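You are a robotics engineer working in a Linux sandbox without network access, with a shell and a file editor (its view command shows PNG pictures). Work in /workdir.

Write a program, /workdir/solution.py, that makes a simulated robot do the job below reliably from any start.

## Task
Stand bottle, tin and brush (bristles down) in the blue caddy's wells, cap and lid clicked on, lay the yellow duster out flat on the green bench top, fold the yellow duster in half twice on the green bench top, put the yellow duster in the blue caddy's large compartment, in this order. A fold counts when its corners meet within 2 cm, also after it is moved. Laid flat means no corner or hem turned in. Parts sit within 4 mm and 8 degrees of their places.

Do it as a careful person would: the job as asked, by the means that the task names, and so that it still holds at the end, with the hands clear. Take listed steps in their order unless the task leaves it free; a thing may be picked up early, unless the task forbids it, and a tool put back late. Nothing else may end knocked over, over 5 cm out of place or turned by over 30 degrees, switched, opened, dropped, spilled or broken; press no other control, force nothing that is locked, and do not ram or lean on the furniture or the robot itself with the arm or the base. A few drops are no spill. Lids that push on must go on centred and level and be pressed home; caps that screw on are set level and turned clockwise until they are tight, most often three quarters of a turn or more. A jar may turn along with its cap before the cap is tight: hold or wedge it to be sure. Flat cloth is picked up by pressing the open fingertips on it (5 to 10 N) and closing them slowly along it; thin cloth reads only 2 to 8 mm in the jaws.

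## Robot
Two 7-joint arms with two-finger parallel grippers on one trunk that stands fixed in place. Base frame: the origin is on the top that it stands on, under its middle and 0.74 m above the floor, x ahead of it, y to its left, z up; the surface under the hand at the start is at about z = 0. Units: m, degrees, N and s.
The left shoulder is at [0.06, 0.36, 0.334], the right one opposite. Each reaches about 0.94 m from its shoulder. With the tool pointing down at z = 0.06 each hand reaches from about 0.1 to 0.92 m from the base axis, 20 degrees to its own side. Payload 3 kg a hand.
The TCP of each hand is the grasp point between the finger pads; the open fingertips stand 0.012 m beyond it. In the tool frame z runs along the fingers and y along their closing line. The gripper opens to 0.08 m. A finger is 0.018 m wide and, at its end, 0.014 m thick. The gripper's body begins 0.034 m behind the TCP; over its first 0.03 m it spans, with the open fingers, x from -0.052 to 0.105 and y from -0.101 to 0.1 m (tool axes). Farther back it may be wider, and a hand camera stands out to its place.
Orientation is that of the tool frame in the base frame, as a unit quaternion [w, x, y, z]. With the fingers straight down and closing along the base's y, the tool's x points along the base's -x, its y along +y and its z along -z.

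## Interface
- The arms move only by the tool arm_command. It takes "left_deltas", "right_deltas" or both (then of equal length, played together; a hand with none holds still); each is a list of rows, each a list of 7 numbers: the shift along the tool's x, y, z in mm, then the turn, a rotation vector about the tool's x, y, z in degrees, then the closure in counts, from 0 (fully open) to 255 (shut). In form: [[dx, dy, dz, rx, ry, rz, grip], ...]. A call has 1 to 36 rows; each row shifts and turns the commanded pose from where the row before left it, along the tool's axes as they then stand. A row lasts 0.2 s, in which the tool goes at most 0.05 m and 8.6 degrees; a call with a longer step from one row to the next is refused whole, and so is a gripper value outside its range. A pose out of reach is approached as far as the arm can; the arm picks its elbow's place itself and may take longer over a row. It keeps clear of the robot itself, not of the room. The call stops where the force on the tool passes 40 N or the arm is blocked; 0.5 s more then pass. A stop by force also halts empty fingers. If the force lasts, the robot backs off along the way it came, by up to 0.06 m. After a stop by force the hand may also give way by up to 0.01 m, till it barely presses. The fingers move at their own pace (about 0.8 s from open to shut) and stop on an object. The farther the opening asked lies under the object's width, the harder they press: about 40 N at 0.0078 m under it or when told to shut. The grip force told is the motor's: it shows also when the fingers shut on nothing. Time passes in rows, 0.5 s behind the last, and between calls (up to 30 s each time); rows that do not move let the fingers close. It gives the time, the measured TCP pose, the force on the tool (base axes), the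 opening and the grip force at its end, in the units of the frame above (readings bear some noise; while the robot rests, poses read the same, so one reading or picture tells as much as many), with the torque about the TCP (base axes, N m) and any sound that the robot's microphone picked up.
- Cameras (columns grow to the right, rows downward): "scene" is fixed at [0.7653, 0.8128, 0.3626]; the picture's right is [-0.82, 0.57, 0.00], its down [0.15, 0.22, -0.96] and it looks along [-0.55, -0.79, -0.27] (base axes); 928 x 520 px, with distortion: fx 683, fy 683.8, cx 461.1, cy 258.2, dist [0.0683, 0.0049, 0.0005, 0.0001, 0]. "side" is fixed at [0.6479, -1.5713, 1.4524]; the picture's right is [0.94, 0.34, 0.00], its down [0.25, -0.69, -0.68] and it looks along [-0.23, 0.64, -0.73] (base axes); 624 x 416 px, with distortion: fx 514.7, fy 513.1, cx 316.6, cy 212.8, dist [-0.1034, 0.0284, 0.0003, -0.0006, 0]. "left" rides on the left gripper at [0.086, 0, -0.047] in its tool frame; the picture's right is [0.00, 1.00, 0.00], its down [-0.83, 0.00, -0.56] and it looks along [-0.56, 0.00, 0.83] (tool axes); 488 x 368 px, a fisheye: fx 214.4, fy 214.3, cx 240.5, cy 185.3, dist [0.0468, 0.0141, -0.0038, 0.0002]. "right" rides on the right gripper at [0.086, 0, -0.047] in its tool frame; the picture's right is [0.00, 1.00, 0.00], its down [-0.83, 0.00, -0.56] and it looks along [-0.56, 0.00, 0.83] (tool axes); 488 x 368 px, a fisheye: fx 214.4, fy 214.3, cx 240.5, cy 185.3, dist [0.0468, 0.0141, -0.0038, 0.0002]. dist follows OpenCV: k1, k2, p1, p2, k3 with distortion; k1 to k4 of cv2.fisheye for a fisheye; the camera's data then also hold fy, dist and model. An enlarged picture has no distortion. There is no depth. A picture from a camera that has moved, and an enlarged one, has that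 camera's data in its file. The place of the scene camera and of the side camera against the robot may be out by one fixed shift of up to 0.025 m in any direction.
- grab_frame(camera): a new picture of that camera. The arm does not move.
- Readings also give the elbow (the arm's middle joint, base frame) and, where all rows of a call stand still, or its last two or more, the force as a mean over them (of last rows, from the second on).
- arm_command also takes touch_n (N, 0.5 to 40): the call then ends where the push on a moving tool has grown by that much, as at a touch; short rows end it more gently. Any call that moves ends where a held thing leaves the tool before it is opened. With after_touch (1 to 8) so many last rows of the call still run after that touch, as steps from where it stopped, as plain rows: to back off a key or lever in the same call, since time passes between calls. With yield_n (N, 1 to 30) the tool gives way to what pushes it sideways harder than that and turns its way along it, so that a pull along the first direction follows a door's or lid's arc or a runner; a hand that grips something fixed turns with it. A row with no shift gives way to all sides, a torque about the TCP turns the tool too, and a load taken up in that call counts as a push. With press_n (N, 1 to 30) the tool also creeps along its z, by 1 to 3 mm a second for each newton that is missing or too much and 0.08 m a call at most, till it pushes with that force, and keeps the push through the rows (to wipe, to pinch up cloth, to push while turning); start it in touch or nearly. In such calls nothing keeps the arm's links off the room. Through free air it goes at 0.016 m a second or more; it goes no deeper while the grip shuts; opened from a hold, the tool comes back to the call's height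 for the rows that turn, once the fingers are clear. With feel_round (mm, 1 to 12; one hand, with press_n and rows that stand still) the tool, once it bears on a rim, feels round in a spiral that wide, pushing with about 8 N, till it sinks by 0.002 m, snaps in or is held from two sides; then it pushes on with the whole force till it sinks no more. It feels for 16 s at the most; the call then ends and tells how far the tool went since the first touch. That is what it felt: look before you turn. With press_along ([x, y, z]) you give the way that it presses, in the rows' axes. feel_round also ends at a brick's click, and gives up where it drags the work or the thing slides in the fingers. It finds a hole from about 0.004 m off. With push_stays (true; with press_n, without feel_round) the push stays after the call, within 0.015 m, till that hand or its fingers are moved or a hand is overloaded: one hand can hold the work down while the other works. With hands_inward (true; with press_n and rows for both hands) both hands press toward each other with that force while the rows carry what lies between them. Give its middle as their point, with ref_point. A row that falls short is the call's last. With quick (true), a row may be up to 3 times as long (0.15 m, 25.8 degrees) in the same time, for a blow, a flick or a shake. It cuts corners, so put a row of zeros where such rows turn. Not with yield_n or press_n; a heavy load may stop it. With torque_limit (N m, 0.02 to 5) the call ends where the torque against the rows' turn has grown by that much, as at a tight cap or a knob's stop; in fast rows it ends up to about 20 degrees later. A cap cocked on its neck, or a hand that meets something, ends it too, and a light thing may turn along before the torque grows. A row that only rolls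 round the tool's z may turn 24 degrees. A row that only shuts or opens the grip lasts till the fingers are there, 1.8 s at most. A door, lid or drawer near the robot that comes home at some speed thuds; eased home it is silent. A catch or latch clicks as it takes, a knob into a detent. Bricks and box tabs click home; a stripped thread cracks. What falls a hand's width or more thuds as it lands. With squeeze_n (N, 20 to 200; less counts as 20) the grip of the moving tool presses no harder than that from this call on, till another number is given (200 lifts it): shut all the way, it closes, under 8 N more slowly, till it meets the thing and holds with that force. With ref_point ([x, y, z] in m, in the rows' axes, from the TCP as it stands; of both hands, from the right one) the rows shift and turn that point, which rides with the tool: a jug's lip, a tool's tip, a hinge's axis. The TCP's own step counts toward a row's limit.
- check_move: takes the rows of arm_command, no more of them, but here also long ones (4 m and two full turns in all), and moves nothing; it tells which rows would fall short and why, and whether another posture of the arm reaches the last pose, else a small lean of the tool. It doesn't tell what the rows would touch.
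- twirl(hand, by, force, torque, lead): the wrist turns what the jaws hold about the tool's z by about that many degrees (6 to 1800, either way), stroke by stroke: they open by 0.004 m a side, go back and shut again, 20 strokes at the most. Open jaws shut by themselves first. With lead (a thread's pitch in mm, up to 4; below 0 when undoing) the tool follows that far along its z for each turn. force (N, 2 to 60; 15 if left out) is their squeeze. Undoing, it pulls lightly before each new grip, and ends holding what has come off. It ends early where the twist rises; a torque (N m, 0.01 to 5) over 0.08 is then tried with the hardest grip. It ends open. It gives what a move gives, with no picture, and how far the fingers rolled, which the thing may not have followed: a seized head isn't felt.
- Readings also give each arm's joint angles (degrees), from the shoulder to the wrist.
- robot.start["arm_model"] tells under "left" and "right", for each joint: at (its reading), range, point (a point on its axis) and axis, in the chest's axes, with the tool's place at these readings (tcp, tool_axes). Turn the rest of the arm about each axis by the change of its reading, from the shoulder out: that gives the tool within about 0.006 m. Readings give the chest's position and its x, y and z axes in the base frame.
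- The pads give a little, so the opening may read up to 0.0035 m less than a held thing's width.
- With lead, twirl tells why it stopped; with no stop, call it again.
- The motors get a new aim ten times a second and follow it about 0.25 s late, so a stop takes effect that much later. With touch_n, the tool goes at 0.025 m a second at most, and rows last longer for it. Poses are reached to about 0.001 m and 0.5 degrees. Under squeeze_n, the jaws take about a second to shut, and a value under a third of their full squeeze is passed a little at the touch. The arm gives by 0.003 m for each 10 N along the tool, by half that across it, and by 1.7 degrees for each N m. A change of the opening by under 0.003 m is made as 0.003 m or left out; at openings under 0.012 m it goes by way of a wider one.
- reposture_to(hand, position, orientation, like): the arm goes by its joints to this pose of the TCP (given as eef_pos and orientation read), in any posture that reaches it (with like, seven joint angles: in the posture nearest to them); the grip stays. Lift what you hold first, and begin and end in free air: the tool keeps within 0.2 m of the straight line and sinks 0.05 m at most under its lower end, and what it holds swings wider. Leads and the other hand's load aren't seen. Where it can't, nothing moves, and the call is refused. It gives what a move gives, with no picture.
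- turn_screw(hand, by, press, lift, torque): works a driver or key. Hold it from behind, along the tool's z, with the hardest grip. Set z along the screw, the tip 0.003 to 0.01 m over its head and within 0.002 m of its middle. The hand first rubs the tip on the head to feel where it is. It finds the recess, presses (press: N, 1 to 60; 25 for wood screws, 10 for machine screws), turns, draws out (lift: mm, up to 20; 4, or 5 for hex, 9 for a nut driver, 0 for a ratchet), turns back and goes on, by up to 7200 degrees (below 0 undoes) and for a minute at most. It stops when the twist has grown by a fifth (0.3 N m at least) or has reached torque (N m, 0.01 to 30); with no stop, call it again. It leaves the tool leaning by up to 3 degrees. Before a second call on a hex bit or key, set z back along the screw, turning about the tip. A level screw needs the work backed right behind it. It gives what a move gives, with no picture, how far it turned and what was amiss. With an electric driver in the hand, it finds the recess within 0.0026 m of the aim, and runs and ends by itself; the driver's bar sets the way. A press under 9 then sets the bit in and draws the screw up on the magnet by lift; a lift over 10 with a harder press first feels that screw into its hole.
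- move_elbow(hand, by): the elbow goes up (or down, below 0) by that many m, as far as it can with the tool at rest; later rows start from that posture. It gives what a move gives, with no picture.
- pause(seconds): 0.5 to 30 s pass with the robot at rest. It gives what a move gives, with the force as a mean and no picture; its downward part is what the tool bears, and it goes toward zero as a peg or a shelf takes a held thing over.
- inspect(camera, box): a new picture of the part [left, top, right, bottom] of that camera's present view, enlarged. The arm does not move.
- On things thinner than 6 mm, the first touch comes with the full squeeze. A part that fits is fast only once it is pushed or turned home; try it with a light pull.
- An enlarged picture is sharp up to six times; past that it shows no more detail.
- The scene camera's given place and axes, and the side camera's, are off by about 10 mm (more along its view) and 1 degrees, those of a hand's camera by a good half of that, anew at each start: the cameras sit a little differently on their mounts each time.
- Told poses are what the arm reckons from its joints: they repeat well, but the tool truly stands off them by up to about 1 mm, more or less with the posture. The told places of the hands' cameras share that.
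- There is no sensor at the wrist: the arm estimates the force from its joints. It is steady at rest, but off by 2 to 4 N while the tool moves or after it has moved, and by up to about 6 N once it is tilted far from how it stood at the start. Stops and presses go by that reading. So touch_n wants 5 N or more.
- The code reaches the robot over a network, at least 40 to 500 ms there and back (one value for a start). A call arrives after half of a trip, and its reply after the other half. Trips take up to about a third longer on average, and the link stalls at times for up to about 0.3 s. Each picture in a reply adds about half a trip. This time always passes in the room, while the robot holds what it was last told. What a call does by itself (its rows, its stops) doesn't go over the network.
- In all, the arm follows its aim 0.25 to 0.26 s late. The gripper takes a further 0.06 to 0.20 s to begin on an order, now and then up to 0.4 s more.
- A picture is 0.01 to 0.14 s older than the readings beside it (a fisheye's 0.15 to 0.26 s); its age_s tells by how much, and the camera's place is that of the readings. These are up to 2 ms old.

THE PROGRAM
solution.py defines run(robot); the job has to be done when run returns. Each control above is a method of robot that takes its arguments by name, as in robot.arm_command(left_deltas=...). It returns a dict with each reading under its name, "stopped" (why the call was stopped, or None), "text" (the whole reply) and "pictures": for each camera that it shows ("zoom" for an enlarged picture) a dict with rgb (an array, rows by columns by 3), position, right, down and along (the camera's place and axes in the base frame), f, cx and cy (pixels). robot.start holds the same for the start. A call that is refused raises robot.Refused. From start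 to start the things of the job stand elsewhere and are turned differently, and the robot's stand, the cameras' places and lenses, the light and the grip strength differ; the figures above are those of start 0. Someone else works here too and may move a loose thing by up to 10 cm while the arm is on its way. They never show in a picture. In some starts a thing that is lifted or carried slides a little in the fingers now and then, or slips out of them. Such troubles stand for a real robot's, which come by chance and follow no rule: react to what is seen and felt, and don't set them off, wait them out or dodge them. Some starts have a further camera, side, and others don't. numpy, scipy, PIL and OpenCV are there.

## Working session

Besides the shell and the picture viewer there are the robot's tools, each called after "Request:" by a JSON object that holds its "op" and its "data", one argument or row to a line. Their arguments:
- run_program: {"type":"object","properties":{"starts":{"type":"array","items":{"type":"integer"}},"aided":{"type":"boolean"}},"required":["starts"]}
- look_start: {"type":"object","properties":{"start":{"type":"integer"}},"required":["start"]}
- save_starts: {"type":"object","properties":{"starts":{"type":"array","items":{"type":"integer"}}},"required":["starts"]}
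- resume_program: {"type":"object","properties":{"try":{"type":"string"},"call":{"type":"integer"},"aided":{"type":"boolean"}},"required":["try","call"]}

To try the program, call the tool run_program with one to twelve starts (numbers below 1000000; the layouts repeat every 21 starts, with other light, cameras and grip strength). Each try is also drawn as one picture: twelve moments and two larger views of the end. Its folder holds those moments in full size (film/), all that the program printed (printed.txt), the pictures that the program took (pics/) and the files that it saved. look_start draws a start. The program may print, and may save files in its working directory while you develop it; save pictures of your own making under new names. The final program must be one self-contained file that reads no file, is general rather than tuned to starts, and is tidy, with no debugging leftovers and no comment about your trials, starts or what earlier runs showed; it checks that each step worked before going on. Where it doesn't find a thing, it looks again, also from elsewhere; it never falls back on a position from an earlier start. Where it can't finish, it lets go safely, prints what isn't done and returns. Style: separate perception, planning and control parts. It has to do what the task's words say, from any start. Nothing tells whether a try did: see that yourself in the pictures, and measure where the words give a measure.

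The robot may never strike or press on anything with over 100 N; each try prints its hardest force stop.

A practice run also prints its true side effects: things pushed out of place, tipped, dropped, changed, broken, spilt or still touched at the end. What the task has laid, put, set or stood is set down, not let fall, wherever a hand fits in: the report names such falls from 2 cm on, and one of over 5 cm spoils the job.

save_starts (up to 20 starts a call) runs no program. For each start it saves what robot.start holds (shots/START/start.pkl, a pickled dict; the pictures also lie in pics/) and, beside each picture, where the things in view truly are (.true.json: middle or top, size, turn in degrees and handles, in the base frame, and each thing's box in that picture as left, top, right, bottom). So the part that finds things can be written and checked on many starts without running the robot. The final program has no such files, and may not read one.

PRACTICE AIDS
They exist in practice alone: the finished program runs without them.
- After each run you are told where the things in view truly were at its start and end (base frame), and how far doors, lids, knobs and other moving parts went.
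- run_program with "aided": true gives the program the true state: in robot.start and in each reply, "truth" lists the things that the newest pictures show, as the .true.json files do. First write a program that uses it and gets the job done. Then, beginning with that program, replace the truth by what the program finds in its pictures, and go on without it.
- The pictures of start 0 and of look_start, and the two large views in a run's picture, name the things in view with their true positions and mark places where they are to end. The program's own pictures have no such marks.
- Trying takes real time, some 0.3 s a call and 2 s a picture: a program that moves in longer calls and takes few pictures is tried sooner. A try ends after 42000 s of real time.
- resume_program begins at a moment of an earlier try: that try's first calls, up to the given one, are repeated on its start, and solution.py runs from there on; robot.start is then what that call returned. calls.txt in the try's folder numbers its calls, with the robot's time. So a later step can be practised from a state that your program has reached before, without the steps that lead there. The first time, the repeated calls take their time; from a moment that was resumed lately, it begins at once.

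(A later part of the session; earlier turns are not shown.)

```bash
cd /workdir; cat src/b_see.py
```

```text
# ======================================================================================
# Perception
# ======================================================================================

class Picture:
    """A hand camera's picture and its place.  `mount` is the error of the told place:
    a shift and a rotation vector in the camera's own axes."""

    def __init__(self, data, mount, cast=(0.0, 0.0)):
        self.rgb = cv2.GaussianBlur(np.asarray(data['rgb'], np.float32), (0, 0), 0.9)
        self.told_origin = TO_BENCH @ data['position']
        self.told_axes = TO_BENCH @ np.column_stack([data['right'], data['down'], data['along']])
        self.focal = np.array([data['f'], data.get('fy', data['f'])])
        self.centre = np.array([data['cx'], data['cy']])
        self.bend = np.array([*data['dist'][::-1], 1.0]) if data.get('model') == 'fisheye' else None
        self.cast = np.array(cast)
        self.remount(mount)

    def remount(self, mount):
        self.origin = self.told_origin + self.told_axes @ mount[:3]
        self.axes = self.told_axes @ Rotation.from_rotvec(mount[3:]).as_matrix()

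    def project(self, points):
        local = (points - self.origin) @ self.axes
        flat, depth = local[..., :2], local[..., 2:]
        if self.bend is None:
            return self.centre + self.focal * flat / np.maximum(depth, 1e-4)
        angle = np.arctan2(length(flat)[..., None], depth)
        return self.centre + self.focal * unit(flat) * angle * np.polyval(self.bend, angle ** 2)

    def rays(self, pixels):
        flat = (pixels - self.centre) / self.focal
        if self.bend is None:
            return unit(np.column_stack([flat, np.ones(len(flat))])) @ self.axes.T
        angles = np.linspace(0, 1.5, 300)
        angle = np.interp(length(flat), angles * np.polyval(self.bend, angles ** 2), angles)
        return np.column_stack([unit(flat) * np.sin(angle)[:, None], np.cos(angle)]) @ self.axes.T

    def spot(self, pixels, z):
        """Where the rays of pixels meet a level plane."""
        rays = self.rays(pixels)
        return self.origin + rays * (z - self.origin[2]) / np.minimum(rays[:, 2:], -0.05)

    def pixel(self, point):
        """The size of a pixel at a point."""
        return length(point - self.origin) / self.focal[0]

    def shows(self, pixels):
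        return ((pixels > 2) & (pixels < np.array(self.rgb.shape[1::-1]) - 3)).all(axis=-1)

    def sample(self, pixels):
        pixels = np.clip(pixels, -9999, 9999).astype(np.float32)
        return cv2.remap(self.rgb, pixels[..., 0], pixels[..., 1], cv2.INTER_LINEAR)

    def top_view(self, area, z, cell):
        """The picture laid on a level plane: rows run along v, columns along u."""
        u, v = np.meshgrid(np.arange(area[0], area[1], cell), np.arange(area[2], area[3], cell))
        return self.sample(self.project(np.dstack([u, v, np.full_like(u, z)])))

    def mask(self, colour, rgb=None):
        rgb = self.rgb if rgb is None else rgb
        red, blue = np.moveaxis(tint(rgb) - self.cast, -1, 0)
        mask = COLOURS[colour](red, blue)
        if colour == 'cream':                # glare bleaches it
            mask |= (rgb[..., :2].min(axis=-1) > 240) & (rgb[..., 2] < rgb[..., 1] - 9)
        return mask.astype(np.uint8)


def tint(rgb):
    """Log of red and of blue over green, which shade hardly changes."""
    logs = np.log(rgb + 6.0)
    return logs[..., [0, 2]] - logs[..., [1]]


# Tints relative to that of the green bench top, which takes the camera's colour cast out.
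COLOURS = {
    'green': lambda red, blue: (np.abs(red) < 0.15) & (np.abs(blue) < 0.12),
    'blue': lambda red, blue: (blue > 0.28) & (red < 0.2),
    'teal': lambda red, blue: (blue - red > 0.13) & (blue > 0.07) & (blue < 0.31) & (blue - red > 1.6 * blue - 0.15),
    'red': lambda red, blue: (red > 0.55) & (blue > 0.0),
    'wood': lambda red, blue: (red > 0.38) & (red < 0.8) & (blue > -0.38) & (blue < -0.05),
    'cream': lambda red, blue: (red > 0.26) & (red < 0.43) & (blue > -0.09) & (blue < 0.055),
    'yellow': lambda red, blue: (red > 0.28) & (red < 0.75) & (blue < -0.22),
}


def bench_tint(picture):
    """The commonest greenish tint on the bench top."""
    tints = tint(picture.top_view(BENCH, 0.0, 0.005)).reshape(-1, 2)
    return np.median(tints[(tints[:, 0] < -0.1) & (tints[:, 1] < 0.0)], axis=0)


def blobs(mask, smallest):
    mask = cv2.morphologyEx(mask, cv2.MORPH_OPEN, np.ones((3, 3), np.uint8))
    contours, _ = cv2.findContours(mask, cv2.RETR_EXTERNAL, cv2.CHAIN_APPROX_NONE)
    contours = sorted(contours, key=cv2.contourArea, reverse=True)
    return [c[:, 0].astype(float) for c in contours if cv2.contourArea(c) >= smallest]


def solve(residuals, start, tolerance, rounds=3):
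    """Gauss-Newton least squares that discounts residuals beyond the tolerance."""
    values = np.array(start, float)
    for _ in range(rounds):
        now = residuals(values)
        slopes = np.column_stack([residuals(values + step) - now for step in 1e-5 * np.eye(len(values))]) / 1e-5
        weights = 1 / np.sqrt(1 + (now / tolerance) ** 2)
        values -= np.linalg.lstsq(slopes * weights[:, None], now * weights, rcond=1e-6)[0]
    return values


# ---- the caddy, which also serves to calibrate the camera's mount

def caddy_edges():
    """Points on the caddy's edges, their level outward normals, and whether they are on a well."""
    def box(half, count):
        ends = corners(*half, 0.0)
        share = np.linspace(0.12, 0.88, count)[:, None]
        sides = [(a, b) for a, b in zip(ends, np.roll(ends, -1, axis=0))]
        return (np.vstack([a + share * (b - a) for a, b in sides]),
                np.repeat([unit(a + b) for a, b in sides], count, axis=0))

    def circle(radius):
        return ring(radius, 0.0, 48), ring(1.0, 0.0, 48)

    rims = [(box(CADDY_HALF, 24), (0, 0, 0.0228), 1, False)]
    for name, outer, inner, z in (('bottle', circle(0.0240), circle(0.0175), 0.0261),
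                                  ('tin', circle(0.0299), circle(0.0246), 0.0179)):
        rims += [(outer, (*PARTS[name].well, z), 1, True), (inner, (*PARTS[name].well, z), -1, True)]
    rims.append((box((0.0356, 0.0116), 8), (*PARTS['brush'].well, 0.0183), -1, True))
    return (np.vstack([points + middle for (points, _), middle, _, _ in rims]),
            np.vstack([side * normals for (_, normals), _, side, _ in rims]),
            np.concatenate([np.full(len(points), well) for (points, _), _, _, well in rims]))


CADDY_POINTS, CADDY_NORMALS, CADDY_ON_WELL = caddy_edges()


def find_caddy(picture):
    """The caddy's rough place, from its blue outline and the dark wells at one end."""
    cell = 0.002
    for outline in blobs(picture.mask('blue', picture.top_view(BENCH, CADDY_RIM, cell)), 0.03 / cell ** 2):
        middle, size, angle = cv2.minAreaRect((outline * cell + BENCH[::2]).astype(np.float32))
        if np.abs(np.sort(size) / 2 - CADDY_HALF).max() < 0.018:
            yaw = angle if size[0] < size[1] else angle + 90
            places = [Place(*middle, 0.0, wrap(yaw + flip)) for flip in (0, 180)]
            return min(places, key=lambda place: picture.mask('blue', picture.sample(
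                picture.project(place.carry(CADDY_POINTS[CADDY_ON_WELL]))[None])).sum())
    return None


def match_caddy(picture, place, reach):
    """Looks for each caddy edge within reach of where it should be.  Returns the function
    that gives, for any place of the caddy, how far the edges that were found lie from it."""
    points, normals = place.carry(CADDY_POINTS), CADDY_NORMALS @ place.axes.T
    pixels = picture.project(points)
    along = unit(picture.project(points + 1e-4 * np.cross(normals, UP)) - pixels)
    across = along @ [[0, -1], [1, 0]]
    scale = ((picture.project(points + 1e-4 * normals) - pixels) * across).sum(axis=1) / 1e-4
    across, scale = across * np.sign(scale)[:, None], np.abs(scale)

    facing = (unit(picture.origin - points) * normals).sum(axis=1)
    to_green, to_blue, to_dark = (0, 0.7, -0.7), (-0.4, 0, 0.9), (-0.58, -0.58, -0.58)
    change = np.where(CADDY_ON_WELL[:, None], np.where(facing[:, None] < 0, to_blue, to_dark), to_green)
    share = np.linspace(-1, 1, 61)
    lines = pixels[:, None] + across[:, None] * (np.maximum(reach * scale, 2.5)[:, None] * share)[..., None]
    rise = sum(picture.sample(lines + (side * along + 0.7 * across)[:, None])
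               - picture.sample(lines + (side * along - 0.7 * across)[:, None]) for side in (-1.5, 0, 1.5)) / 3
    strength = (rise * change[:, None]).sum(axis=2)
    best = np.argmax(strength * np.exp(-0.5 * share ** 2), axis=1)
    rows = np.arange(len(best))
    found = ((strength[rows, best] > 2.5) & (np.abs(share[best]) < 0.95) & picture.shows(lines).all(axis=1)
             & ((facing < -0.1) | ((facing > 0.1) & CADDY_ON_WELL)))
    if reach > 0.004:
        found &= ~CADDY_ON_WELL
    edges, across = lines[rows, best][found], across[found]
    metres = picture.pixel(points[found])
    return lambda at: ((picture.project(at.carry(CADDY_POINTS[found])) - edges) * across).sum(axis=1) * metres


def calibrate(pictures, caddy):
    """Fits the camera's mount and the caddy's place to pictures from several sides."""
    values = np.array([0, 0, 0, 0, 0, 0, caddy.u, caddy.v, caddy.yaw])

    def apply(fit):
        for picture in pictures:
            picture.remount(fit[:6])
        return Place(fit[6], fit[7], 0.0, fit[8])

    for reach in (0.02, 0.01, 0.005, 0.002, 0.0015, 0.001):
        matches = [match_caddy(picture, apply(values), reach) for picture in pictures]

        def residuals(fit):
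            place = apply(fit)
            return np.concatenate([match(place) for match in matches] + [0.02 * fit[:3], 0.02 * fit[3:6]])
        values = solve(residuals, values, 0.3 * reach)
    return values[:6], apply(values), np.median(np.abs(residuals(values)))


def track_caddy(picture, caddy):
    """The caddy's place as this picture shows it, or None if it isn't about where it was."""
    best, most = None, 50
    for reaches in ((0.003, 0.002, 0.001), (0.015, 0.007, 0.003, 0.002, 0.001)):
        values = np.array(caddy[:4])
        for reach in reaches:
            match = match_caddy(picture, Place(*values), reach)
            values = solve(lambda fit: np.r_[match(Place(*fit)), 10 * fit[2], 0.0005 * (fit[3] - caddy.yaw)],
                           values, 0.15 * reach)
        place = Place(values[0], values[1], 0.0, values[3])
        misses = np.abs(match(place))
        hits = (misses < max(0.0003, 0.5 * picture.pixel(place.point))).sum()
        if hits > max(most, 0.55 * len(misses)) and length(place.point - caddy.point) < 0.025:
            best, most = place, hits
    return best


# ---- the parts

Sighting = namedtuple('Sighting', 'place misfit')
DIRECTIONS = heading(np.arange(0, 360, 5))


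def patch_misfit(picture, outline, name):
    """Returns the function that gives, for any place of a part, how far each point of a blob's outline
    lies outside the part's coloured patch, and by how much the patch is wider than the blob."""
    rays = picture.rays(outline[::len(outline) // 60 + 1])
    sight = unit(rays.mean(axis=0))
    side = unit(np.cross(sight, picture.axes[:, 0]))
    frame = np.column_stack([side, np.cross(sight, side), sight])

    def spread(vectors):
        local = vectors @ frame
        return (local[:, :2] / local[:, 2:]) @ DIRECTIONS

    seen = spread(rays) + 1 / picture.focal[0]

    def misfit(place):
        patch = place.carry(PARTS[name].patch) - picture.origin
        extents, distance = spread(patch), length(patch.mean(axis=0))
        outside = (seen - extents.max(axis=0)).max(axis=1)
        wider = np.ptp(extents, axis=0) - np.ptp(seen, axis=0)
        if name == 'bottle':
            for end, outward in zip(np.split(np.arange(len(patch)), 2), (-1, 1)):
                if outward * patch[end[0]] @ place.up < 0:
                    outside = np.maximum(outside, -(seen - extents[end].max(axis=0)).max(axis=1))
            facing = ((PARTS[name].patch * [1, 1, 0]) @ place.axes.T * patch).sum(axis=1) < 0
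            wider = np.ptp(extents[facing if facing.any() else slice(None)], axis=0) - np.ptp(seen, axis=0)
            wider -= np.clip(wider, 0, 0.004 / distance)
        return outside * distance, wider * distance

    return misfit


def fit_part(picture, outline, name, posture):
    """Fits a part, resting as `posture` says, to a blob: its place on the bench and its turn."""
    middle = posture.carry(PARTS[name].patch).mean(axis=0)
    if name == 'bottle':
        axis = posture.up
        middle -= 0.012 * unit(np.cross(axis, np.cross(picture.rays(outline).mean(axis=0), axis)))
    spot = picture.spot(outline, middle[2]).mean(axis=0)
    place = posture._replace(u=posture.u + spot[0] - middle[0], v=posture.v + spot[1] - middle[1])
    free = ('u', 'v') if name != 'brush' and posture.upright else ('u', 'v', 'yaw')
    misfit = patch_misfit(picture, outline, name)
    values = [getattr(place, key) for key in free]
    for tolerance in (0.004, 0.0005):
        values = solve(lambda fit: misfit(place._replace(**dict(zip(free, fit))))[0], values, tolerance)
    place = place._replace(**dict(zip(free, values)))
    outside, wider = misfit(place)
    return Sighting(place, np.abs(outside).mean() + np.abs(wider).mean() / 4)


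def floor_under(picture, name, place, caddy):
    """The height of what a part rests on: the caddy's floor, the bare bench, or else the board."""
    if in_caddy(place.point, caddy):
        return CADDY_FLOOR
    hull = place.carry(PARTS[name].hull)
    foot = hull[hull[:, 2] < hull[:, 2].min() + 0.012]
    around = (foot + 0.006 * unit((foot - foot.mean(axis=0)) * [1, 1, 0])) * [1, 1, 0]
    outline = cv2.convexHull(picture.project(hull).astype(np.float32))
    pixels = [pixel for pixel in picture.project(around) if cv2.pointPolygonTest(outline, tuple(pixel), False) < 0]
    green = picture.mask('green', picture.sample(np.array([pixels]))).mean() if pixels else 1.0
    return 0.0 if green > 0.4 or in_caddy(place.point, caddy, 0.1) else BOARD_TOP


def flipped(name, place):
    """The other way for a part to have its coloured patch in the same place."""
    return Place(*2 * place.carry(PARTS[name].patch).mean(axis=0) - place.point, place.yaw, place.tilt, place.roll + 180)


def evenness(picture, name, place):
    """The darkest over the brightest spots on the top of a cap or a lid.  It is low where that end is the open one."""
    part = PARTS[name]
    face = np.array([ring(share * part.width / 2, part.height, 32) for share in (0.3, 0.6, 0.7, 0.8, 0.9)])
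    light = picture.sample(picture.project(place.carry(face))).max(axis=2) + 1
    return np.percentile(light[1:-1], 10) / np.percentile(light, 90)


def right_way_round(picture, name, place):
    """Tells a part's top from its foot.  A cap or a lid is open at its foot.  Another part is above the
    bench and has its top up, or if it lies about level, it hides what is under its body."""
    part, ways = PARTS[name], (place, flipped(name, place))
    if part.host:
        facing, away = sorted(ways, key=lambda at: at.up @ (at.point - picture.origin))
        return facing if evenness(picture, name, facing) > {'cap': 0.5, 'lid': 0.7}[name] else away

    def doubt(at):
        body = at.carry(part.hull + 0.15 * (part.hull.mean(axis=0) - part.hull))
        colours = picture.sample(picture.project(body)[None])
        bared = (picture.mask('green', colours) | picture.mask('blue', colours)).mean()
        return body[:, 2].min() < -0.003, bared if abs(at.up[2]) < 0.35 else -at.up[2]

    return min(ways, key=doubt)


def explain_blob(picture, outline, name, caddy):
    """The likeliest way for a part to show as this blob: standing, in or on its well, or lying."""
    part, turns = PARTS[name], (0, 60, 120)

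    def rest(posture):
        place = fit_part(picture, outline, name, posture).place
        floor = floor_under(picture, name, place, caddy)
        return fit_part(picture, outline, name, place._replace(z=posture.z + floor))

    fits = [rest(Place(0, 0, 0, yaw)) for yaw in (turns if name == 'brush' else turns[:1])]
    if length(fits[0].place.point - seat_of(name, caddy).point) < 0.15:
        fits += [fit_part(picture, outline, name, Place(0, 0, z, caddy.yaw)) for z in (part.seat, part.mouth)]
    best = min(fits, key=lambda fit: fit.misfit)
    if name != 'lid' and best.misfit > 0.0003 + 0.5 * picture.pixel(best.place.point):
        on_side = dict(roll=90) if name == 'brush' else dict(tilt=90)
        lying = min((rest(Place(0, 0, part.width / 2, yaw, **on_side)) for yaw in turns), key=lambda fit: fit.misfit)
        if 1.5 * lying.misfit < best.misfit:
            best = lying
    return best if best.place.upright and not part.host else best._replace(place=right_way_round(picture, name, best.place))


def patches(picture, colour, known=()):
    """The outlines and the rough places of the blobs of a colour that are about the size of a part,
    leaving out what the known (name, place) pairs account for."""
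    mask = picture.mask(colour)
    for name, place in known:
        if PARTS[name].colour == colour:
            outline = cv2.convexHull(picture.project(place.carry(PARTS[name].patch)).astype(np.int32))
            cv2.fillConvexPoly(mask, outline, 0)
            cv2.polylines(mask, [outline], True, 0, 3 + int(0.003 / picture.pixel(place.point)))
    for outline in blobs(mask, 12):
        spot = picture.spot(outline, 0.03).mean(axis=0)
        size = 2 * cv2.minEnclosingCircle(outline.astype(np.float32))[1] * picture.pixel(spot)
        if on_bench(spot) and 0.012 < size < 0.13:
            yield outline, spot


def see_parts(picture, names, caddy):
    """The places of those of the named parts that a picture plainly shows."""
    seen = []
    for colour in {PARTS[name].colour for name in names}:
        rivals = [name for name in PARTS if PARTS[name].colour == colour]
        for outline, spot in patches(picture, colour):
            if picture.shows(outline).all() and np.ptp(outline, axis=0).max() * picture.pixel(spot) > 0.016:
                fits = {name: explain_blob(picture, outline, name, caddy) for name in rivals}
                name = min(fits, key=lambda name: fits[name].misfit)
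                place, misfit = fits[name]
                if name in names and misfit < 0.0012 + 0.6 * picture.pixel(spot) and is_plain(name, place, caddy):
                    seen.append((misfit, name, place))
    return {name: place for _, name, place in sorted(seen, reverse=True)}


def agreed_place(pictures, name, caddy):
    """The place at which at least three pictures plainly show a part, or None."""
    places = list(filter(None, (see_parts(picture, [name], caddy).get(name) for picture in pictures)))
    return next((place for place in places if sum(length(place.point - other.point) < 0.004 for other in places) >= 3), None)


def meeting_point(views):
    """Where the lines of sight to the blobs of (picture, outline) pairs come nearest, and how far each passes from it."""
    rays = [unit(picture.rays(outline).mean(axis=0)) for picture, outline in views]
    across = np.array([np.eye(3) - np.outer(ray, ray) for ray in rays])
    origins = np.array([picture.origin for picture, _ in views])
    point = np.linalg.lstsq(across.sum(axis=0), np.einsum('nij,nj->i', across, origins), rcond=1e-6)[0]
    return point, length(np.einsum('nij,nj->ni', across, point - origins))


def fit_askew(pictures, name, near, known):
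    """The place of a part that may lean any way and be partly hidden, from pictures taken on several sides, or None."""
    part = PARTS[name]
    views = [(picture, outline) for picture in pictures for outline in islice(
        (outline for outline, spot in patches(picture, part.colour, known) if length(spot - near) < 0.05), 1)]
    while len(views) > 1 and meeting_point(views)[1].max() > 0.012:
        del views[np.argmax(meeting_point(views)[1])]
    if len(views) < 2:
        return None
    misfits, middle = [patch_misfit(picture, outline, name) for picture, outline in views], meeting_point(views)[0]

    def fit_from(axes):
        def place_of(fit):
            turned = Rotation.from_rotvec(fit[3:]) * Rotation.from_matrix(axes)
            return Place(*middle + fit[:3] - turned.apply(part.patch.mean(axis=0)), *turned.as_euler('ZYX', degrees=True))

        def residuals(fit):
            place = place_of(fit)
            outside = np.concatenate([misfit(place)[0] for misfit in misfits])
            return np.r_[np.where(outside > 0, outside, outside / 2), 0.0005 * fit[3:]]

        values = np.zeros(6)
        for tolerance in (0.004, 0.001, 0.0004):
            values = solve(residuals, values, tolerance)
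        return Sighting(place_of(values), np.minimum(np.abs(residuals(values)), 0.002).mean())

    leans = (0, 0), (45, 0), (-45, 0), (0, 45), (0, -45), (0, 90), (80, 0)
    best = min((fit_from(turn('ZYX', yaw, *lean)) for yaw in (0, 60, 120) for lean in leans), key=lambda fit: fit.misfit)
    return right_way_round(views[0][0], name, best.place) if best.misfit < 0.001 else None


# ---- the duster

Tip = namedtuple('Tip', 'point legs angle')             # legs: the outline's directions away from it
Quad = namedtuple('Quad', 'corners sides dent')         # dent: how far the outline strays from the sides


def duster_outline(picture, z):
    """The outline of the largest yellow blob on the bench, taken to lie at a height:
    anticlockwise, with a point to each millimetre."""
    for outline in blobs(picture.mask('yellow'), 150):
        points = picture.spot(outline, z)[::-1, :2]
        if on_bench(points.mean(axis=0)):
            points = (points + np.roll(points, 1, axis=0) + np.roll(points, -1, axis=0)) / 3
            points = points if cv2.contourArea(points.astype(np.float32), True) > 0 else points[::-1]
            way = np.cumsum(length(points - np.roll(points, 1, axis=0)))
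            return np.column_stack([np.interp(np.arange(0, way[-1], 0.001), way, x, period=way[-1]) for x in points.T])
    return None


def middle_of(outline):
    moments = cv2.moments((1000 * outline).astype(np.float32))
    return np.array([moments['m10'], moments['m01']]) / moments['m00'] / 1000


def find_tips(outline):
    """The outline's sharp outward corners."""
    def ahead(steps):
        return np.roll(outline, -steps, axis=0)

    legs = np.stack([unit(ahead(23) - ahead(6)), unit(ahead(-23) - ahead(-6))], axis=1)
    chords = unit(ahead(10) - outline), unit(ahead(-10) - outline)
    sharpness = np.where((left_of(chords[0]) * chords[1]).sum(axis=1) > 0, (chords[0] * chords[1]).sum(axis=1), -1)
    peaks = sharpness >= np.max([np.roll(sharpness, steps) for steps in range(-15, 16)], axis=0)
    angles = np.degrees(np.arccos(np.clip((legs[:, 0] * legs[:, 1]).sum(axis=1), -1, 1)))
    return [Tip(outline[i], legs[i], angles[i]) for i in np.flatnonzero(peaks & (sharpness > -0.65) & (angles < 112))]


def fit_quad(outline):
    """The outline's four outermost corners, anticlockwise from that toward -u and -v."""
    box = cv2.boxPoints(cv2.minAreaRect((1000 * outline).astype(np.float32)))
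    along, across = unit(box[1] - box[0]), unit(box[2] - box[1])
    diagonals = np.array([-along - across, along - across, along + across, across - along])
    ends = outline[np.argmax(outline @ diagonals.T, axis=0)]
    ends = np.roll(ends, -np.argmin(ends.sum(axis=1)), axis=0)
    frame = (1000 * ends).astype(np.float32)
    dent = max(abs(cv2.pointPolygonTest(frame, tuple(1000 * point), True)) for point in outline[::3]) / 1000
    return Quad(ends, length(np.roll(ends, -1, axis=0) - ends), dent)


def side_toward(quad, way):
    """The ends, anticlockwise, of the side that faces a bearing."""
    first = np.argmax(unit(np.roll(quad.corners, -1, axis=0) - quad.corners) @ left_of(heading(way)))
    return quad.corners[first], quad.corners[(first + 1) % 4]


def crossing(outline, point, inward, width=0.01):
    """Where a broad line through a point enters the outline, and where it leaves it."""
    aside = np.abs((outline - point) @ left_of(inward))
    depths = (outline - point)[aside < aside.min() + width] @ inward
    return point + depths.min() * inward, point + depths.max() * inward


def stagger(picture, outline, quad):
    """How far the top layer ends inside the twice folded duster's outline, near the loose corners.
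    Its edge is the innermost place where shadow gives way to light."""
    closed, loose = side_toward(quad, 180)
    along, depths = unit(closed - loose), np.arange(0.002, 0.045, 0.0005)
    inward, found = -left_of(along), []
    for band in np.arange(0.010, 0.050, 0.001).reshape(5, -1):
        edges = np.array([crossing(outline, loose + way * along, inward, 0.001)[0] for way in band])
        points = np.insert(edges[:, None] + depths[:, None] * inward, 2, 0.011, axis=2)
        light = np.log(picture.sample(picture.project(points))[..., :2].mean(axis=(0, 2)) + 6)
        found.append(depths[2:-2][light[4:] - light[:-4] > 0.055].max(initial=0.0))
    return np.median(found)


def duster_is_gone(picture, outline):
    """Whether bare bench now shows where the duster's border lay."""
    border = outline + 0.008 * left_of(unit(np.roll(outline, -5, axis=0) - np.roll(outline, 5, axis=0)))
    pixels = picture.project(np.column_stack([border, np.zeros(len(border))]))
    colours = picture.sample(pixels[picture.shows(pixels)][None]) if picture.shows(pixels).any() else None
    return colours is not None and picture.mask('green', colours).sum() > 0.4 * picture.mask('yellow', colours).sum()


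def cloth_lies_at(picture, point, radius):
    """Whether the duster covers much of a spot on the bench."""
    spot = np.vstack([ring(share * radius, 0.002, 16) for share in (0.3, 0.7, 1.0)]) + np.append(point, 0)
    return picture.mask('yellow', picture.sample(picture.project(spot)[None])).mean() > 0.3
```

```bash
cd /workdir; cat src/d_control.py src/f_fold.py
```

```text
# ======================================================================================
# Control
# ======================================================================================

ROW_TIME = 0.2
GATHERED = 0.015                                     # the jaws' opening once they have gathered cloth
Pace = namedtuple('Pace', 'speed spin quick')        # m/s, degrees/s, whether rows are quick ones
FAST, BRISK = Pace(0.40, 90, True), Pace(0.23, 41, False)
STEADY, GENTLE, SLOW = Pace(0.14, 41, False), Pace(0.10, 30, False), Pace(0.025, 10, False)


class Arms:
    """Moves the hands through lists of poses and keeps the newest readings."""

    def __init__(self, robot):
        self.robot = robot
        self.state = robot.start
        self.model = robot.start['arm_model']
        self.chest = np.array(robot.start['chest position'])
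        self.aim = {hand: Pose(0, 0, 0, 45, gap=self.gap(hand)) for hand in HANDS}
        self.sounds = ''

    def gap(self, hand):
        return self.state[hand + '_finger_gap']

    def force(self, hand):
        return TO_BENCH @ self.state[hand + '_contact_force']

    def shoulder(self, hand):
        return TO_BENCH @ (self.chest + self.model[hand]['point'][0])

    def pose(self, hand):
        w, x, y, z = self.state[hand + '_orientation']
        axes = TO_BENCH @ Rotation.from_quat([x, y, z, w]).as_matrix() @ FINGERS_DOWN
        yaw, roll, pitch = Rotation.from_matrix(axes).as_euler('ZXY', degrees=True)
        aim = self.aim[hand]
        return Pose(*TO_BENCH @ self.state[hand + '_eef_pos'], wrap(yaw, aim.yaw), pitch, -roll, aim.gap)

    def steps(self, paths, pace):
        """For each hand, its pose now and after each row on the way through its path.  The hands keep abreast."""
        paths = {hand: np.array([self.pose(hand), *(path if isinstance(path, list) else [path])])
                 for hand, path in paths.items()}
        spans = np.array([np.diff(path, axis=0) for path in paths.values()])
        times = np.maximum(length(spans[..., :3]) / pace.speed, np.abs(spans[..., 3:6]).sum(axis=-1) / pace.spin)
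        counts = np.maximum(np.ceil(times.max(axis=0) / ROW_TIME - 1e-6), 1).astype(int)
        return {hand: [Pose(*path[0])] + [Pose(*values[:6], end[6]) for start, end, count in zip(path, path[1:], counts)
                                          for values in np.linspace(start, end, count + 1)[1:]]
                for hand, path in paths.items()}

    @staticmethod
    def rows(steps, first=0):
        """One call's worth of rows, from a step on."""
        def row(a, b):
            spin = Rotation.from_matrix(a.axes.T @ b.axes).as_rotvec(degrees=True)
            return np.round([*1000 * (b.point - a.point) @ a.axes, *spin, 255 * np.clip(1 - b.gap / 0.08, 0, 1)], 4).tolist()

        return {hand + '_deltas': list(map(row, poses[first:], poses[first + 1:first + 37])) for hand, poses in steps.items()}

    def note(self, reply):
        self.state = reply
        self.sounds += str(reply.get('heard', ''))

    def move(self, paths, pace=BRISK, rest=0, **options):
        """Leads hands through poses and lets them rest for so many rows; False if they are stopped."""
        steps = {hand: poses + poses[-1:] * rest for hand, poses in self.steps(paths, pace).items()}
        self.aim.update({hand: poses[-1] for hand, poses in steps.items()})
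        hand, poses = next(iter(steps.items()))
        for first in range(0, len(poses) - 1, 36):
            self.note(self.robot.arm_command(**self.rows(steps, first), **options, **({'quick': True} if pace.quick else {})))
            if 'left the tool' in str(self.state['stopped']) and not options and self.bear(steps):
                done = min(np.argmin([length(pose.point - self.pose(hand).point) for pose in poses[1:]]) + 2, len(poses))
                return done == len(poses) or self.move({hand: steps[hand][done:] for hand in steps}, pace)
            if self.state['stopped'] or any('out of reach' in key for key in self.state):
                return False
        return True

    def can_move(self, paths):
        return 'fall short' not in self.robot.check_move(**self.rows(self.steps(paths, Pace(0.5, 100, True))))['text']

    def bear(self, hands):
        """Whether the jaws of all these hands are held apart by something."""
        return all(self.gap(hand) > self.aim[hand].gap + 0.0009 and self.state[hand + '_grasp_force'] > 1.5 for hand in hands)

    def press(self, hand, force, rows, **options):
        """Presses straight down, however the hand leans."""
        pose = self.pose(hand)
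        return self.move({hand: pose}, rest=rows - 1, press_n=force, press_along=(-UP @ pose.axes).tolist(), **options)

    def gather(self, hands, force, sweep=(0.0, 0.0)):
        """Presses the open fingertips on cloth and closes them along it; with `sweep`, one finger stays
        where it is while the other closes that way.  False if they are stopped before they are nearly shut."""
        poses = {hand: self.pose(hand).but(gap=self.gap(hand)) for hand in hands}
        count = int(max(pose.gap for pose in poses.values()) / 0.006) + 1
        paths = {hand: [pose] * 2 + [pose.but(gap=gap).shifted(*(pose.gap - gap) / 2 * np.array(sweep)).shifted(0.0003 * (i % 2))
                                     for i, gap in enumerate(np.linspace(pose.gap, GATHERED, count))]
                 for hand, pose in poses.items()}
        return self.move(paths, press_n=force) or max(map(self.gap, hands)) < GATHERED + 0.005

    def clamp(self, hands, sweep=(0.0, 0.0), holds=(0.0,)):
        """Shuts the jaws on gathered cloth, to the first of the openings `holds` that bears on it,
        since a harder grip squeezes inner layers out.  False if a hand got nothing."""
        loose = hands
        for before, gap in zip((GATHERED, *holds), holds):
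            poses = {hand: self.pose(hand).but(gap=gap).shifted(*(before - gap) / 3 * np.array(sweep), 0.001) for hand in loose}
            if not self.move(poses) and not self.bear(loose):
                self.move({hand: self.pose(hand).shifted(dz=0.001) for hand in loose})
            loose = [hand for hand in hands if not self.bear([hand])]
            if not loose:
                return all(self.gap(hand) < GATHERED + 0.001 for hand in hands)
        return False

    def swing(self, hand, pose, joints):
        """Goes to a pose by the joints, into the posture nearest to the given one."""
        x, y, z, w = Rotation.from_matrix(TO_BENCH.T @ pose.axes).as_quat()
        try:
            self.note(self.robot.reposture_to(hand=hand, position=(pose.point @ TO_BENCH).tolist(),
                                              orientation=[w, x, y, z], like=[float(q) for q in joints]))
        except self.robot.Refused:
            return False
        self.aim[hand] = pose.but(gap=self.aim[hand].gap)
        return not self.state['stopped']

    def swing_out(self, hand, pose, elbow=30):
        """Goes to a pose with the elbow swung outward, away from the post between the arms."""
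        side = 1 if hand == 'right' else -1
        toward = bearing(pose.point - self.shoulder(hand))
        wrist = side * (toward - pose.yaw) + 0.4 * elbow
        return self.swing(hand, pose, [side * (toward - 45) - elbow, 20, elbow, 130, -0.7 * elbow, 40, wrist])


class Eye:
    """The right hand's camera."""

    def __init__(self, robot, arms):
        self.robot, self.arms = robot, arms
        self.mount, self.cast = np.zeros(6), np.zeros(2)
        self.lens = Picture(robot.start['pictures']['right'], self.mount)
        pose = arms.pose('right')
        self.offset, self.attitude = (self.lens.origin - pose.point) @ pose.axes, pose.axes.T @ self.lens.axes

    def over(self, u, v, z, yaw, pitch=20.0):
        """The hand's pose that puts the camera at a point."""
        return Pose(*(np.array([u, v, z]) - Pose(0, 0, 0, yaw, pitch).axes @ self.offset), yaw, pitch)

    def look(self):
        return Picture(self.robot.grab_frame(camera='right')['pictures']['right'], self.mount, self.cast)

    def zoom(self, point, radius):
        """An enlarged picture of a ball about a point."""
        pose = self.arms.pose('right')
        self.lens.told_origin, self.lens.told_axes = pose.point + pose.axes @ self.offset, pose.axes @ self.attitude
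        self.lens.remount(self.mount)
        size = np.array(self.lens.rgb.shape[1::-1])
        half = np.clip(np.arctan(radius / length(point - self.lens.origin)) * self.lens.focal[0], 30, 150)
        middle = np.clip(self.lens.project(np.array(point)), half, size - half)
        box = [int(x) for x in (*(middle - half), *(middle + half))]
        return Picture(self.robot.inspect(camera='right', box=box)['pictures']['zoom'], self.mount, self.cast)


CYCLES = 3


class Folder:
    """Lays the duster out, folds it twice and puts it in the caddy."""
    ASIDE = Pose(0.10, 0.54, 0.22, -35)

    def __init__(self, station):
        self.station, self.arms, self.eye, self.scene = station, station.arms, station.eye, station.scene
        self.lays = plan_lays(self.scene.caddy)
        self.picture, self.outline, self.led = None, None, np.zeros(2)

    # ---- looking

    def stand_back(self, near):
        """Takes the left hand aside and the right hand's camera over a point."""
        low = {hand: pose.shifted(*-0.03 * heading(pose.yaw)).but(z=0.16) for hand, pose in self.held(HANDS).items() if pose.z < 0.11}
        if low:
            self.arms.move(low, FAST)
        if length(self.arms.pose('left').point - self.ASIDE.point) > 0.01:
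            self.arms.swing_out('left', self.ASIDE, 10)
        self.station.travel(self.eye.over(*near, 0.40, min(135, self.scene.easy_yaw(np.append(near, 0)))))

    def look(self, z=0.002, near=None):
        """Sights the duster from above.  Returns the four sides that fit it best."""
        if near is None:
            near = self.lays.spot if self.outline is None else middle_of(self.outline)
        for attempt in range(3):
            self.stand_back(near)
            pictures = chain([self.eye.look()], self.station.lookouts())
            self.outline = next((outline for outline in (duster_outline(picture, z) for picture in pictures)
                                 if outline is not None), None)
            if self.outline is None:
                break
            middle = middle_of(self.outline)
            if length(middle - near) < 0.10 or attempt == 2:
                self.picture = self.eye.zoom(np.append(middle, z), length(self.outline - middle).max() + 0.015)
                close = duster_outline(self.picture, z)
                self.outline = self.outline if close is None else close
                return fit_quad(self.outline)
            near = middle
        raise Stuck('the duster was not found')

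    # ---- the moves that the steps are made of

    def approach(self, grips):
        """Brings the hands over their grips, each from its own side.  The upper arms stay untwisted, in which
        posture forces are read best, unless the left elbow has to swing out to make room."""
        close = len(grips) == 2 and length(grips['left'].point - grips['right'].point) < 0.2
        return all(self.arms.swing_out(hand, grips[hand].shifted(*-0.04 * heading(grips[hand].yaw)).but(z=0.14), elbow)
                   for hand, elbow in (('right', 0), ('left', 45 if close else 5)) if hand in grips
                   ) and self.arms.move({hand: grip.but(z=0.06) for hand, grip in grips.items()}, BRISK, rest=2)

    def take(self, grips, force=7, sweep=(0.0, 0.0), holds=(0.0,)):
        """Pinches the duster, if it still lies where it was seen; where that fails the hands are drawn clear again."""
        ready = grips is not None and self.approach(grips) and not duster_is_gone(self.eye.look(), self.outline)
        for _ in range(3 if ready else 0):
            if self.arms.move(grips, GENTLE) and self.arms.gather(list(grips), force, sweep):
                return self.arms.clamp(list(grips), sweep, holds) or self.let_go(list(grips))
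            self.let_go(list(grips))
        return False

    def held(self, hands):
        return {hand: self.arms.pose(hand) for hand in hands}

    def let_go(self, hands):
        """Opens the jaws a little and draws the hands back along their fingers."""
        poses = {hand: self.arms.pose(hand).but(gap=max(self.arms.gap(hand), 0.034)) for hand in hands}
        self.arms.move({hand: [pose, pose.shifted(*-0.045 * pose.axes[:, 2])] for hand, pose in poses.items()}, GENTLE)
        return False

    def lay_down(self, hands, spacing, lay):
        """Hangs the held cloth, lays it along the bench and lets go.  False if it slipped on the way."""
        up, down = laying_paths(self.held(hands), spacing, lay)
        rising, sinking = (BRISK, STEADY) if lay.profile is WHOLE else (STEADY, GENTLE)
        whole = self.arms.move(up, rising, rest=2) and (self.arms.move(down, sinking) or all(
            length(self.arms.pose(hand).point - path[-1].point) < 0.03 for hand, path in down.items()))
        if not whole:
            self.set_down(hands)
        whole = whole and self.arms.bear(hands)
        self.let_go(hands)
        self.led = heading(lay.way)
        return whole

    def set_down(self, hands):
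        """Lowers whatever the hands still hold, drawing it out across the middle of the work space."""
        poses = self.held(hands)
        middle, spot = np.mean([pose.point for pose in poses.values()], axis=0), self.lays.spot
        shift = spot + (0, min(0.4 * middle[2], 0.12) * np.sign(spot[1] - middle[1])) - middle[:2]
        self.arms.move({hand: pose.shifted(*shift).but(z=0.03) for hand, pose in poses.items()}, STEADY)

    def slide(self, strokes):
        """Presses shut fingertips on the cloth and shifts each by its stroke."""
        paths = {}
        if self.approach({hand: tip for hand, (tip, _) in strokes.items()}):
            for hand, (tip, stroke) in strokes.items():
                drawn = [tip.shifted(*share * stroke, -0.0042) for share in (0, 0, 0.25, 0.5, 0.75, 1, 1)]
                landing = [tip.shifted(dz=dz) for dz in (0.006, 0.002, 0.0, -0.0015, -0.003)]
                paths[hand] = [*landing, *drawn, drawn[-1].but(z=0.04)]
            self.arms.move(paths, STEADY)

    # ---- the steps

    def spread(self, lay, misses):
        """Hangs the duster by two corners and lays it down; after a miss, by other corners."""
        options = list(spreading_grips(self.scene, self.outline, self.led))
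        grips, spacing = options[misses % len(options)]
        return self.take(grips) and self.lay_down(list(grips), spacing, lay)

    def lay_out(self):
        """Spreads the duster till it lies flat and square.  Returns its sides."""
        spreads, misses, strokes = 0, 0, 1
        for _ in range(18):
            quad = self.look()
            handy = lies_handy(quad, self.lays.spot)
            if handy and strokes == 0 and is_spread(quad):
                self.slide(smoothing_strokes(self.scene, quad, self.led))
                strokes += 1
            elif handy and is_flat(quad) and (abs(skew(quad)) < 0.008 or strokes > 2):
                return quad
            elif handy and is_flat(quad, 0.003) and strokes < 3:
                self.slide(squaring_strokes(self.scene, quad))
                strokes += 1
            elif self.spread(self.lays.spreads[spreads % 2], misses // 2):
                spreads, misses, strokes = spreads + 1, 0, 0
            else:
                misses += 1
        raise Stuck('the duster could not be laid flat')

    def fold_once(self, quad):
        """Lifts the duster by the middles of two hems, so that it hangs in half, and lays it down."""
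        return self.take(crease_grips(self.scene, quad, self.lays.fold.way)) and self.lay_down(HANDS, None, self.lays.fold)

    def fold_again(self):
        """Carries one end of the once folded duster over to the other."""
        for _ in range(3):
            quad = self.look(0.004)
            if not is_folded(quad, 1):
                break
            near, far = np.array(side_toward(quad, 0)), np.array(side_toward(quad, 180)[::-1])
            along = unit((far - near).sum(axis=0))
            if not self.take(end_grips(self.scene, self.outline, near, along), 9, sweep=along, holds=(FOUR_LAYERS, 0.0)):
                continue
            held, far_end = self.held(HANDS), strip_end(self.outline, far, along)
            if not self.lift_end(held, folding_paths(held, far_end), along):
                continue
            outline = duster_outline(self.eye.zoom(np.append(far.mean(axis=0), 0.003), 0.11), 0.003)
            paths = folding_paths(held, far_end if outline is None else strip_end(outline, far, along))
            whole = self.arms.move({hand: path[-2:] for hand, path in paths.items()}, STEADY) and self.arms.bear(HANDS)
            self.arms.move({hand: ironing_path(pose, along) for hand, pose in self.held(HANDS).items()}, GENTLE)
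            return whole
        return False

    def lift_end(self, held, paths, along):
        """Takes the gathered end most of the way over, or lays it back if a layer stays behind."""
        lifted = self.arms.move({hand: path[:2] for hand, path in paths.items()}, GENTLE, rest=2)
        behind = paths['right'][1].point[:2] - 0.03 * along
        if lifted and self.arms.bear(HANDS) and not cloth_lies_at(self.eye.look(), behind, 0.012):
            if self.arms.move({hand: path[2:-2] for hand, path in paths.items()}, STEADY, rest=2):
                return True
        self.arms.move({hand: pose.shifted(*-0.01 * along).but(z=0.025) for hand, pose in held.items()}, GENTLE)
        self.arms.move({hand: ironing_path(pose, -along) for hand, pose in self.held(HANDS).items()}, GENTLE)
        return False

    def stow(self):
        """Draws the twice folded duster into the caddy by its last crease."""
        quad = self.look(0.009)
        for attempt in range(4):
            self.station.update_caddy(self.eye.look())
            neat = is_folded(quad, 2) and stagger(self.picture, self.outline, quad) < (0.021 if attempt else 0.016)
            if in_compartment(self.outline, self.scene.caddy):
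                return neat
            if not (neat or attempt and is_folded(quad, 2, 0.01)):
                break
            grips, inward = bundle_grip(self.scene, self.outline, quad)
            if self.take(grips, 8, sweep=inward, holds=(EIGHT_LAYERS, FOUR_LAYERS)):
                self.arms.move({'right': stowing_path(self.arms.pose('right'), self.scene.caddy)}, GENTLE)
                self.let_go(['right'])
                quad = self.look(0.012, self.scene.caddy.carry([*COMPARTMENT, 0])[:2])
            else:
                quad = self.look(0.009)
        return False

    def put_away(self):
        for _ in range(CYCLES):
            if self.fold_once(self.lay_out()) and self.fold_again() and self.stow():
                return
        raise Stuck('the duster could not be folded and put in the caddy')
```

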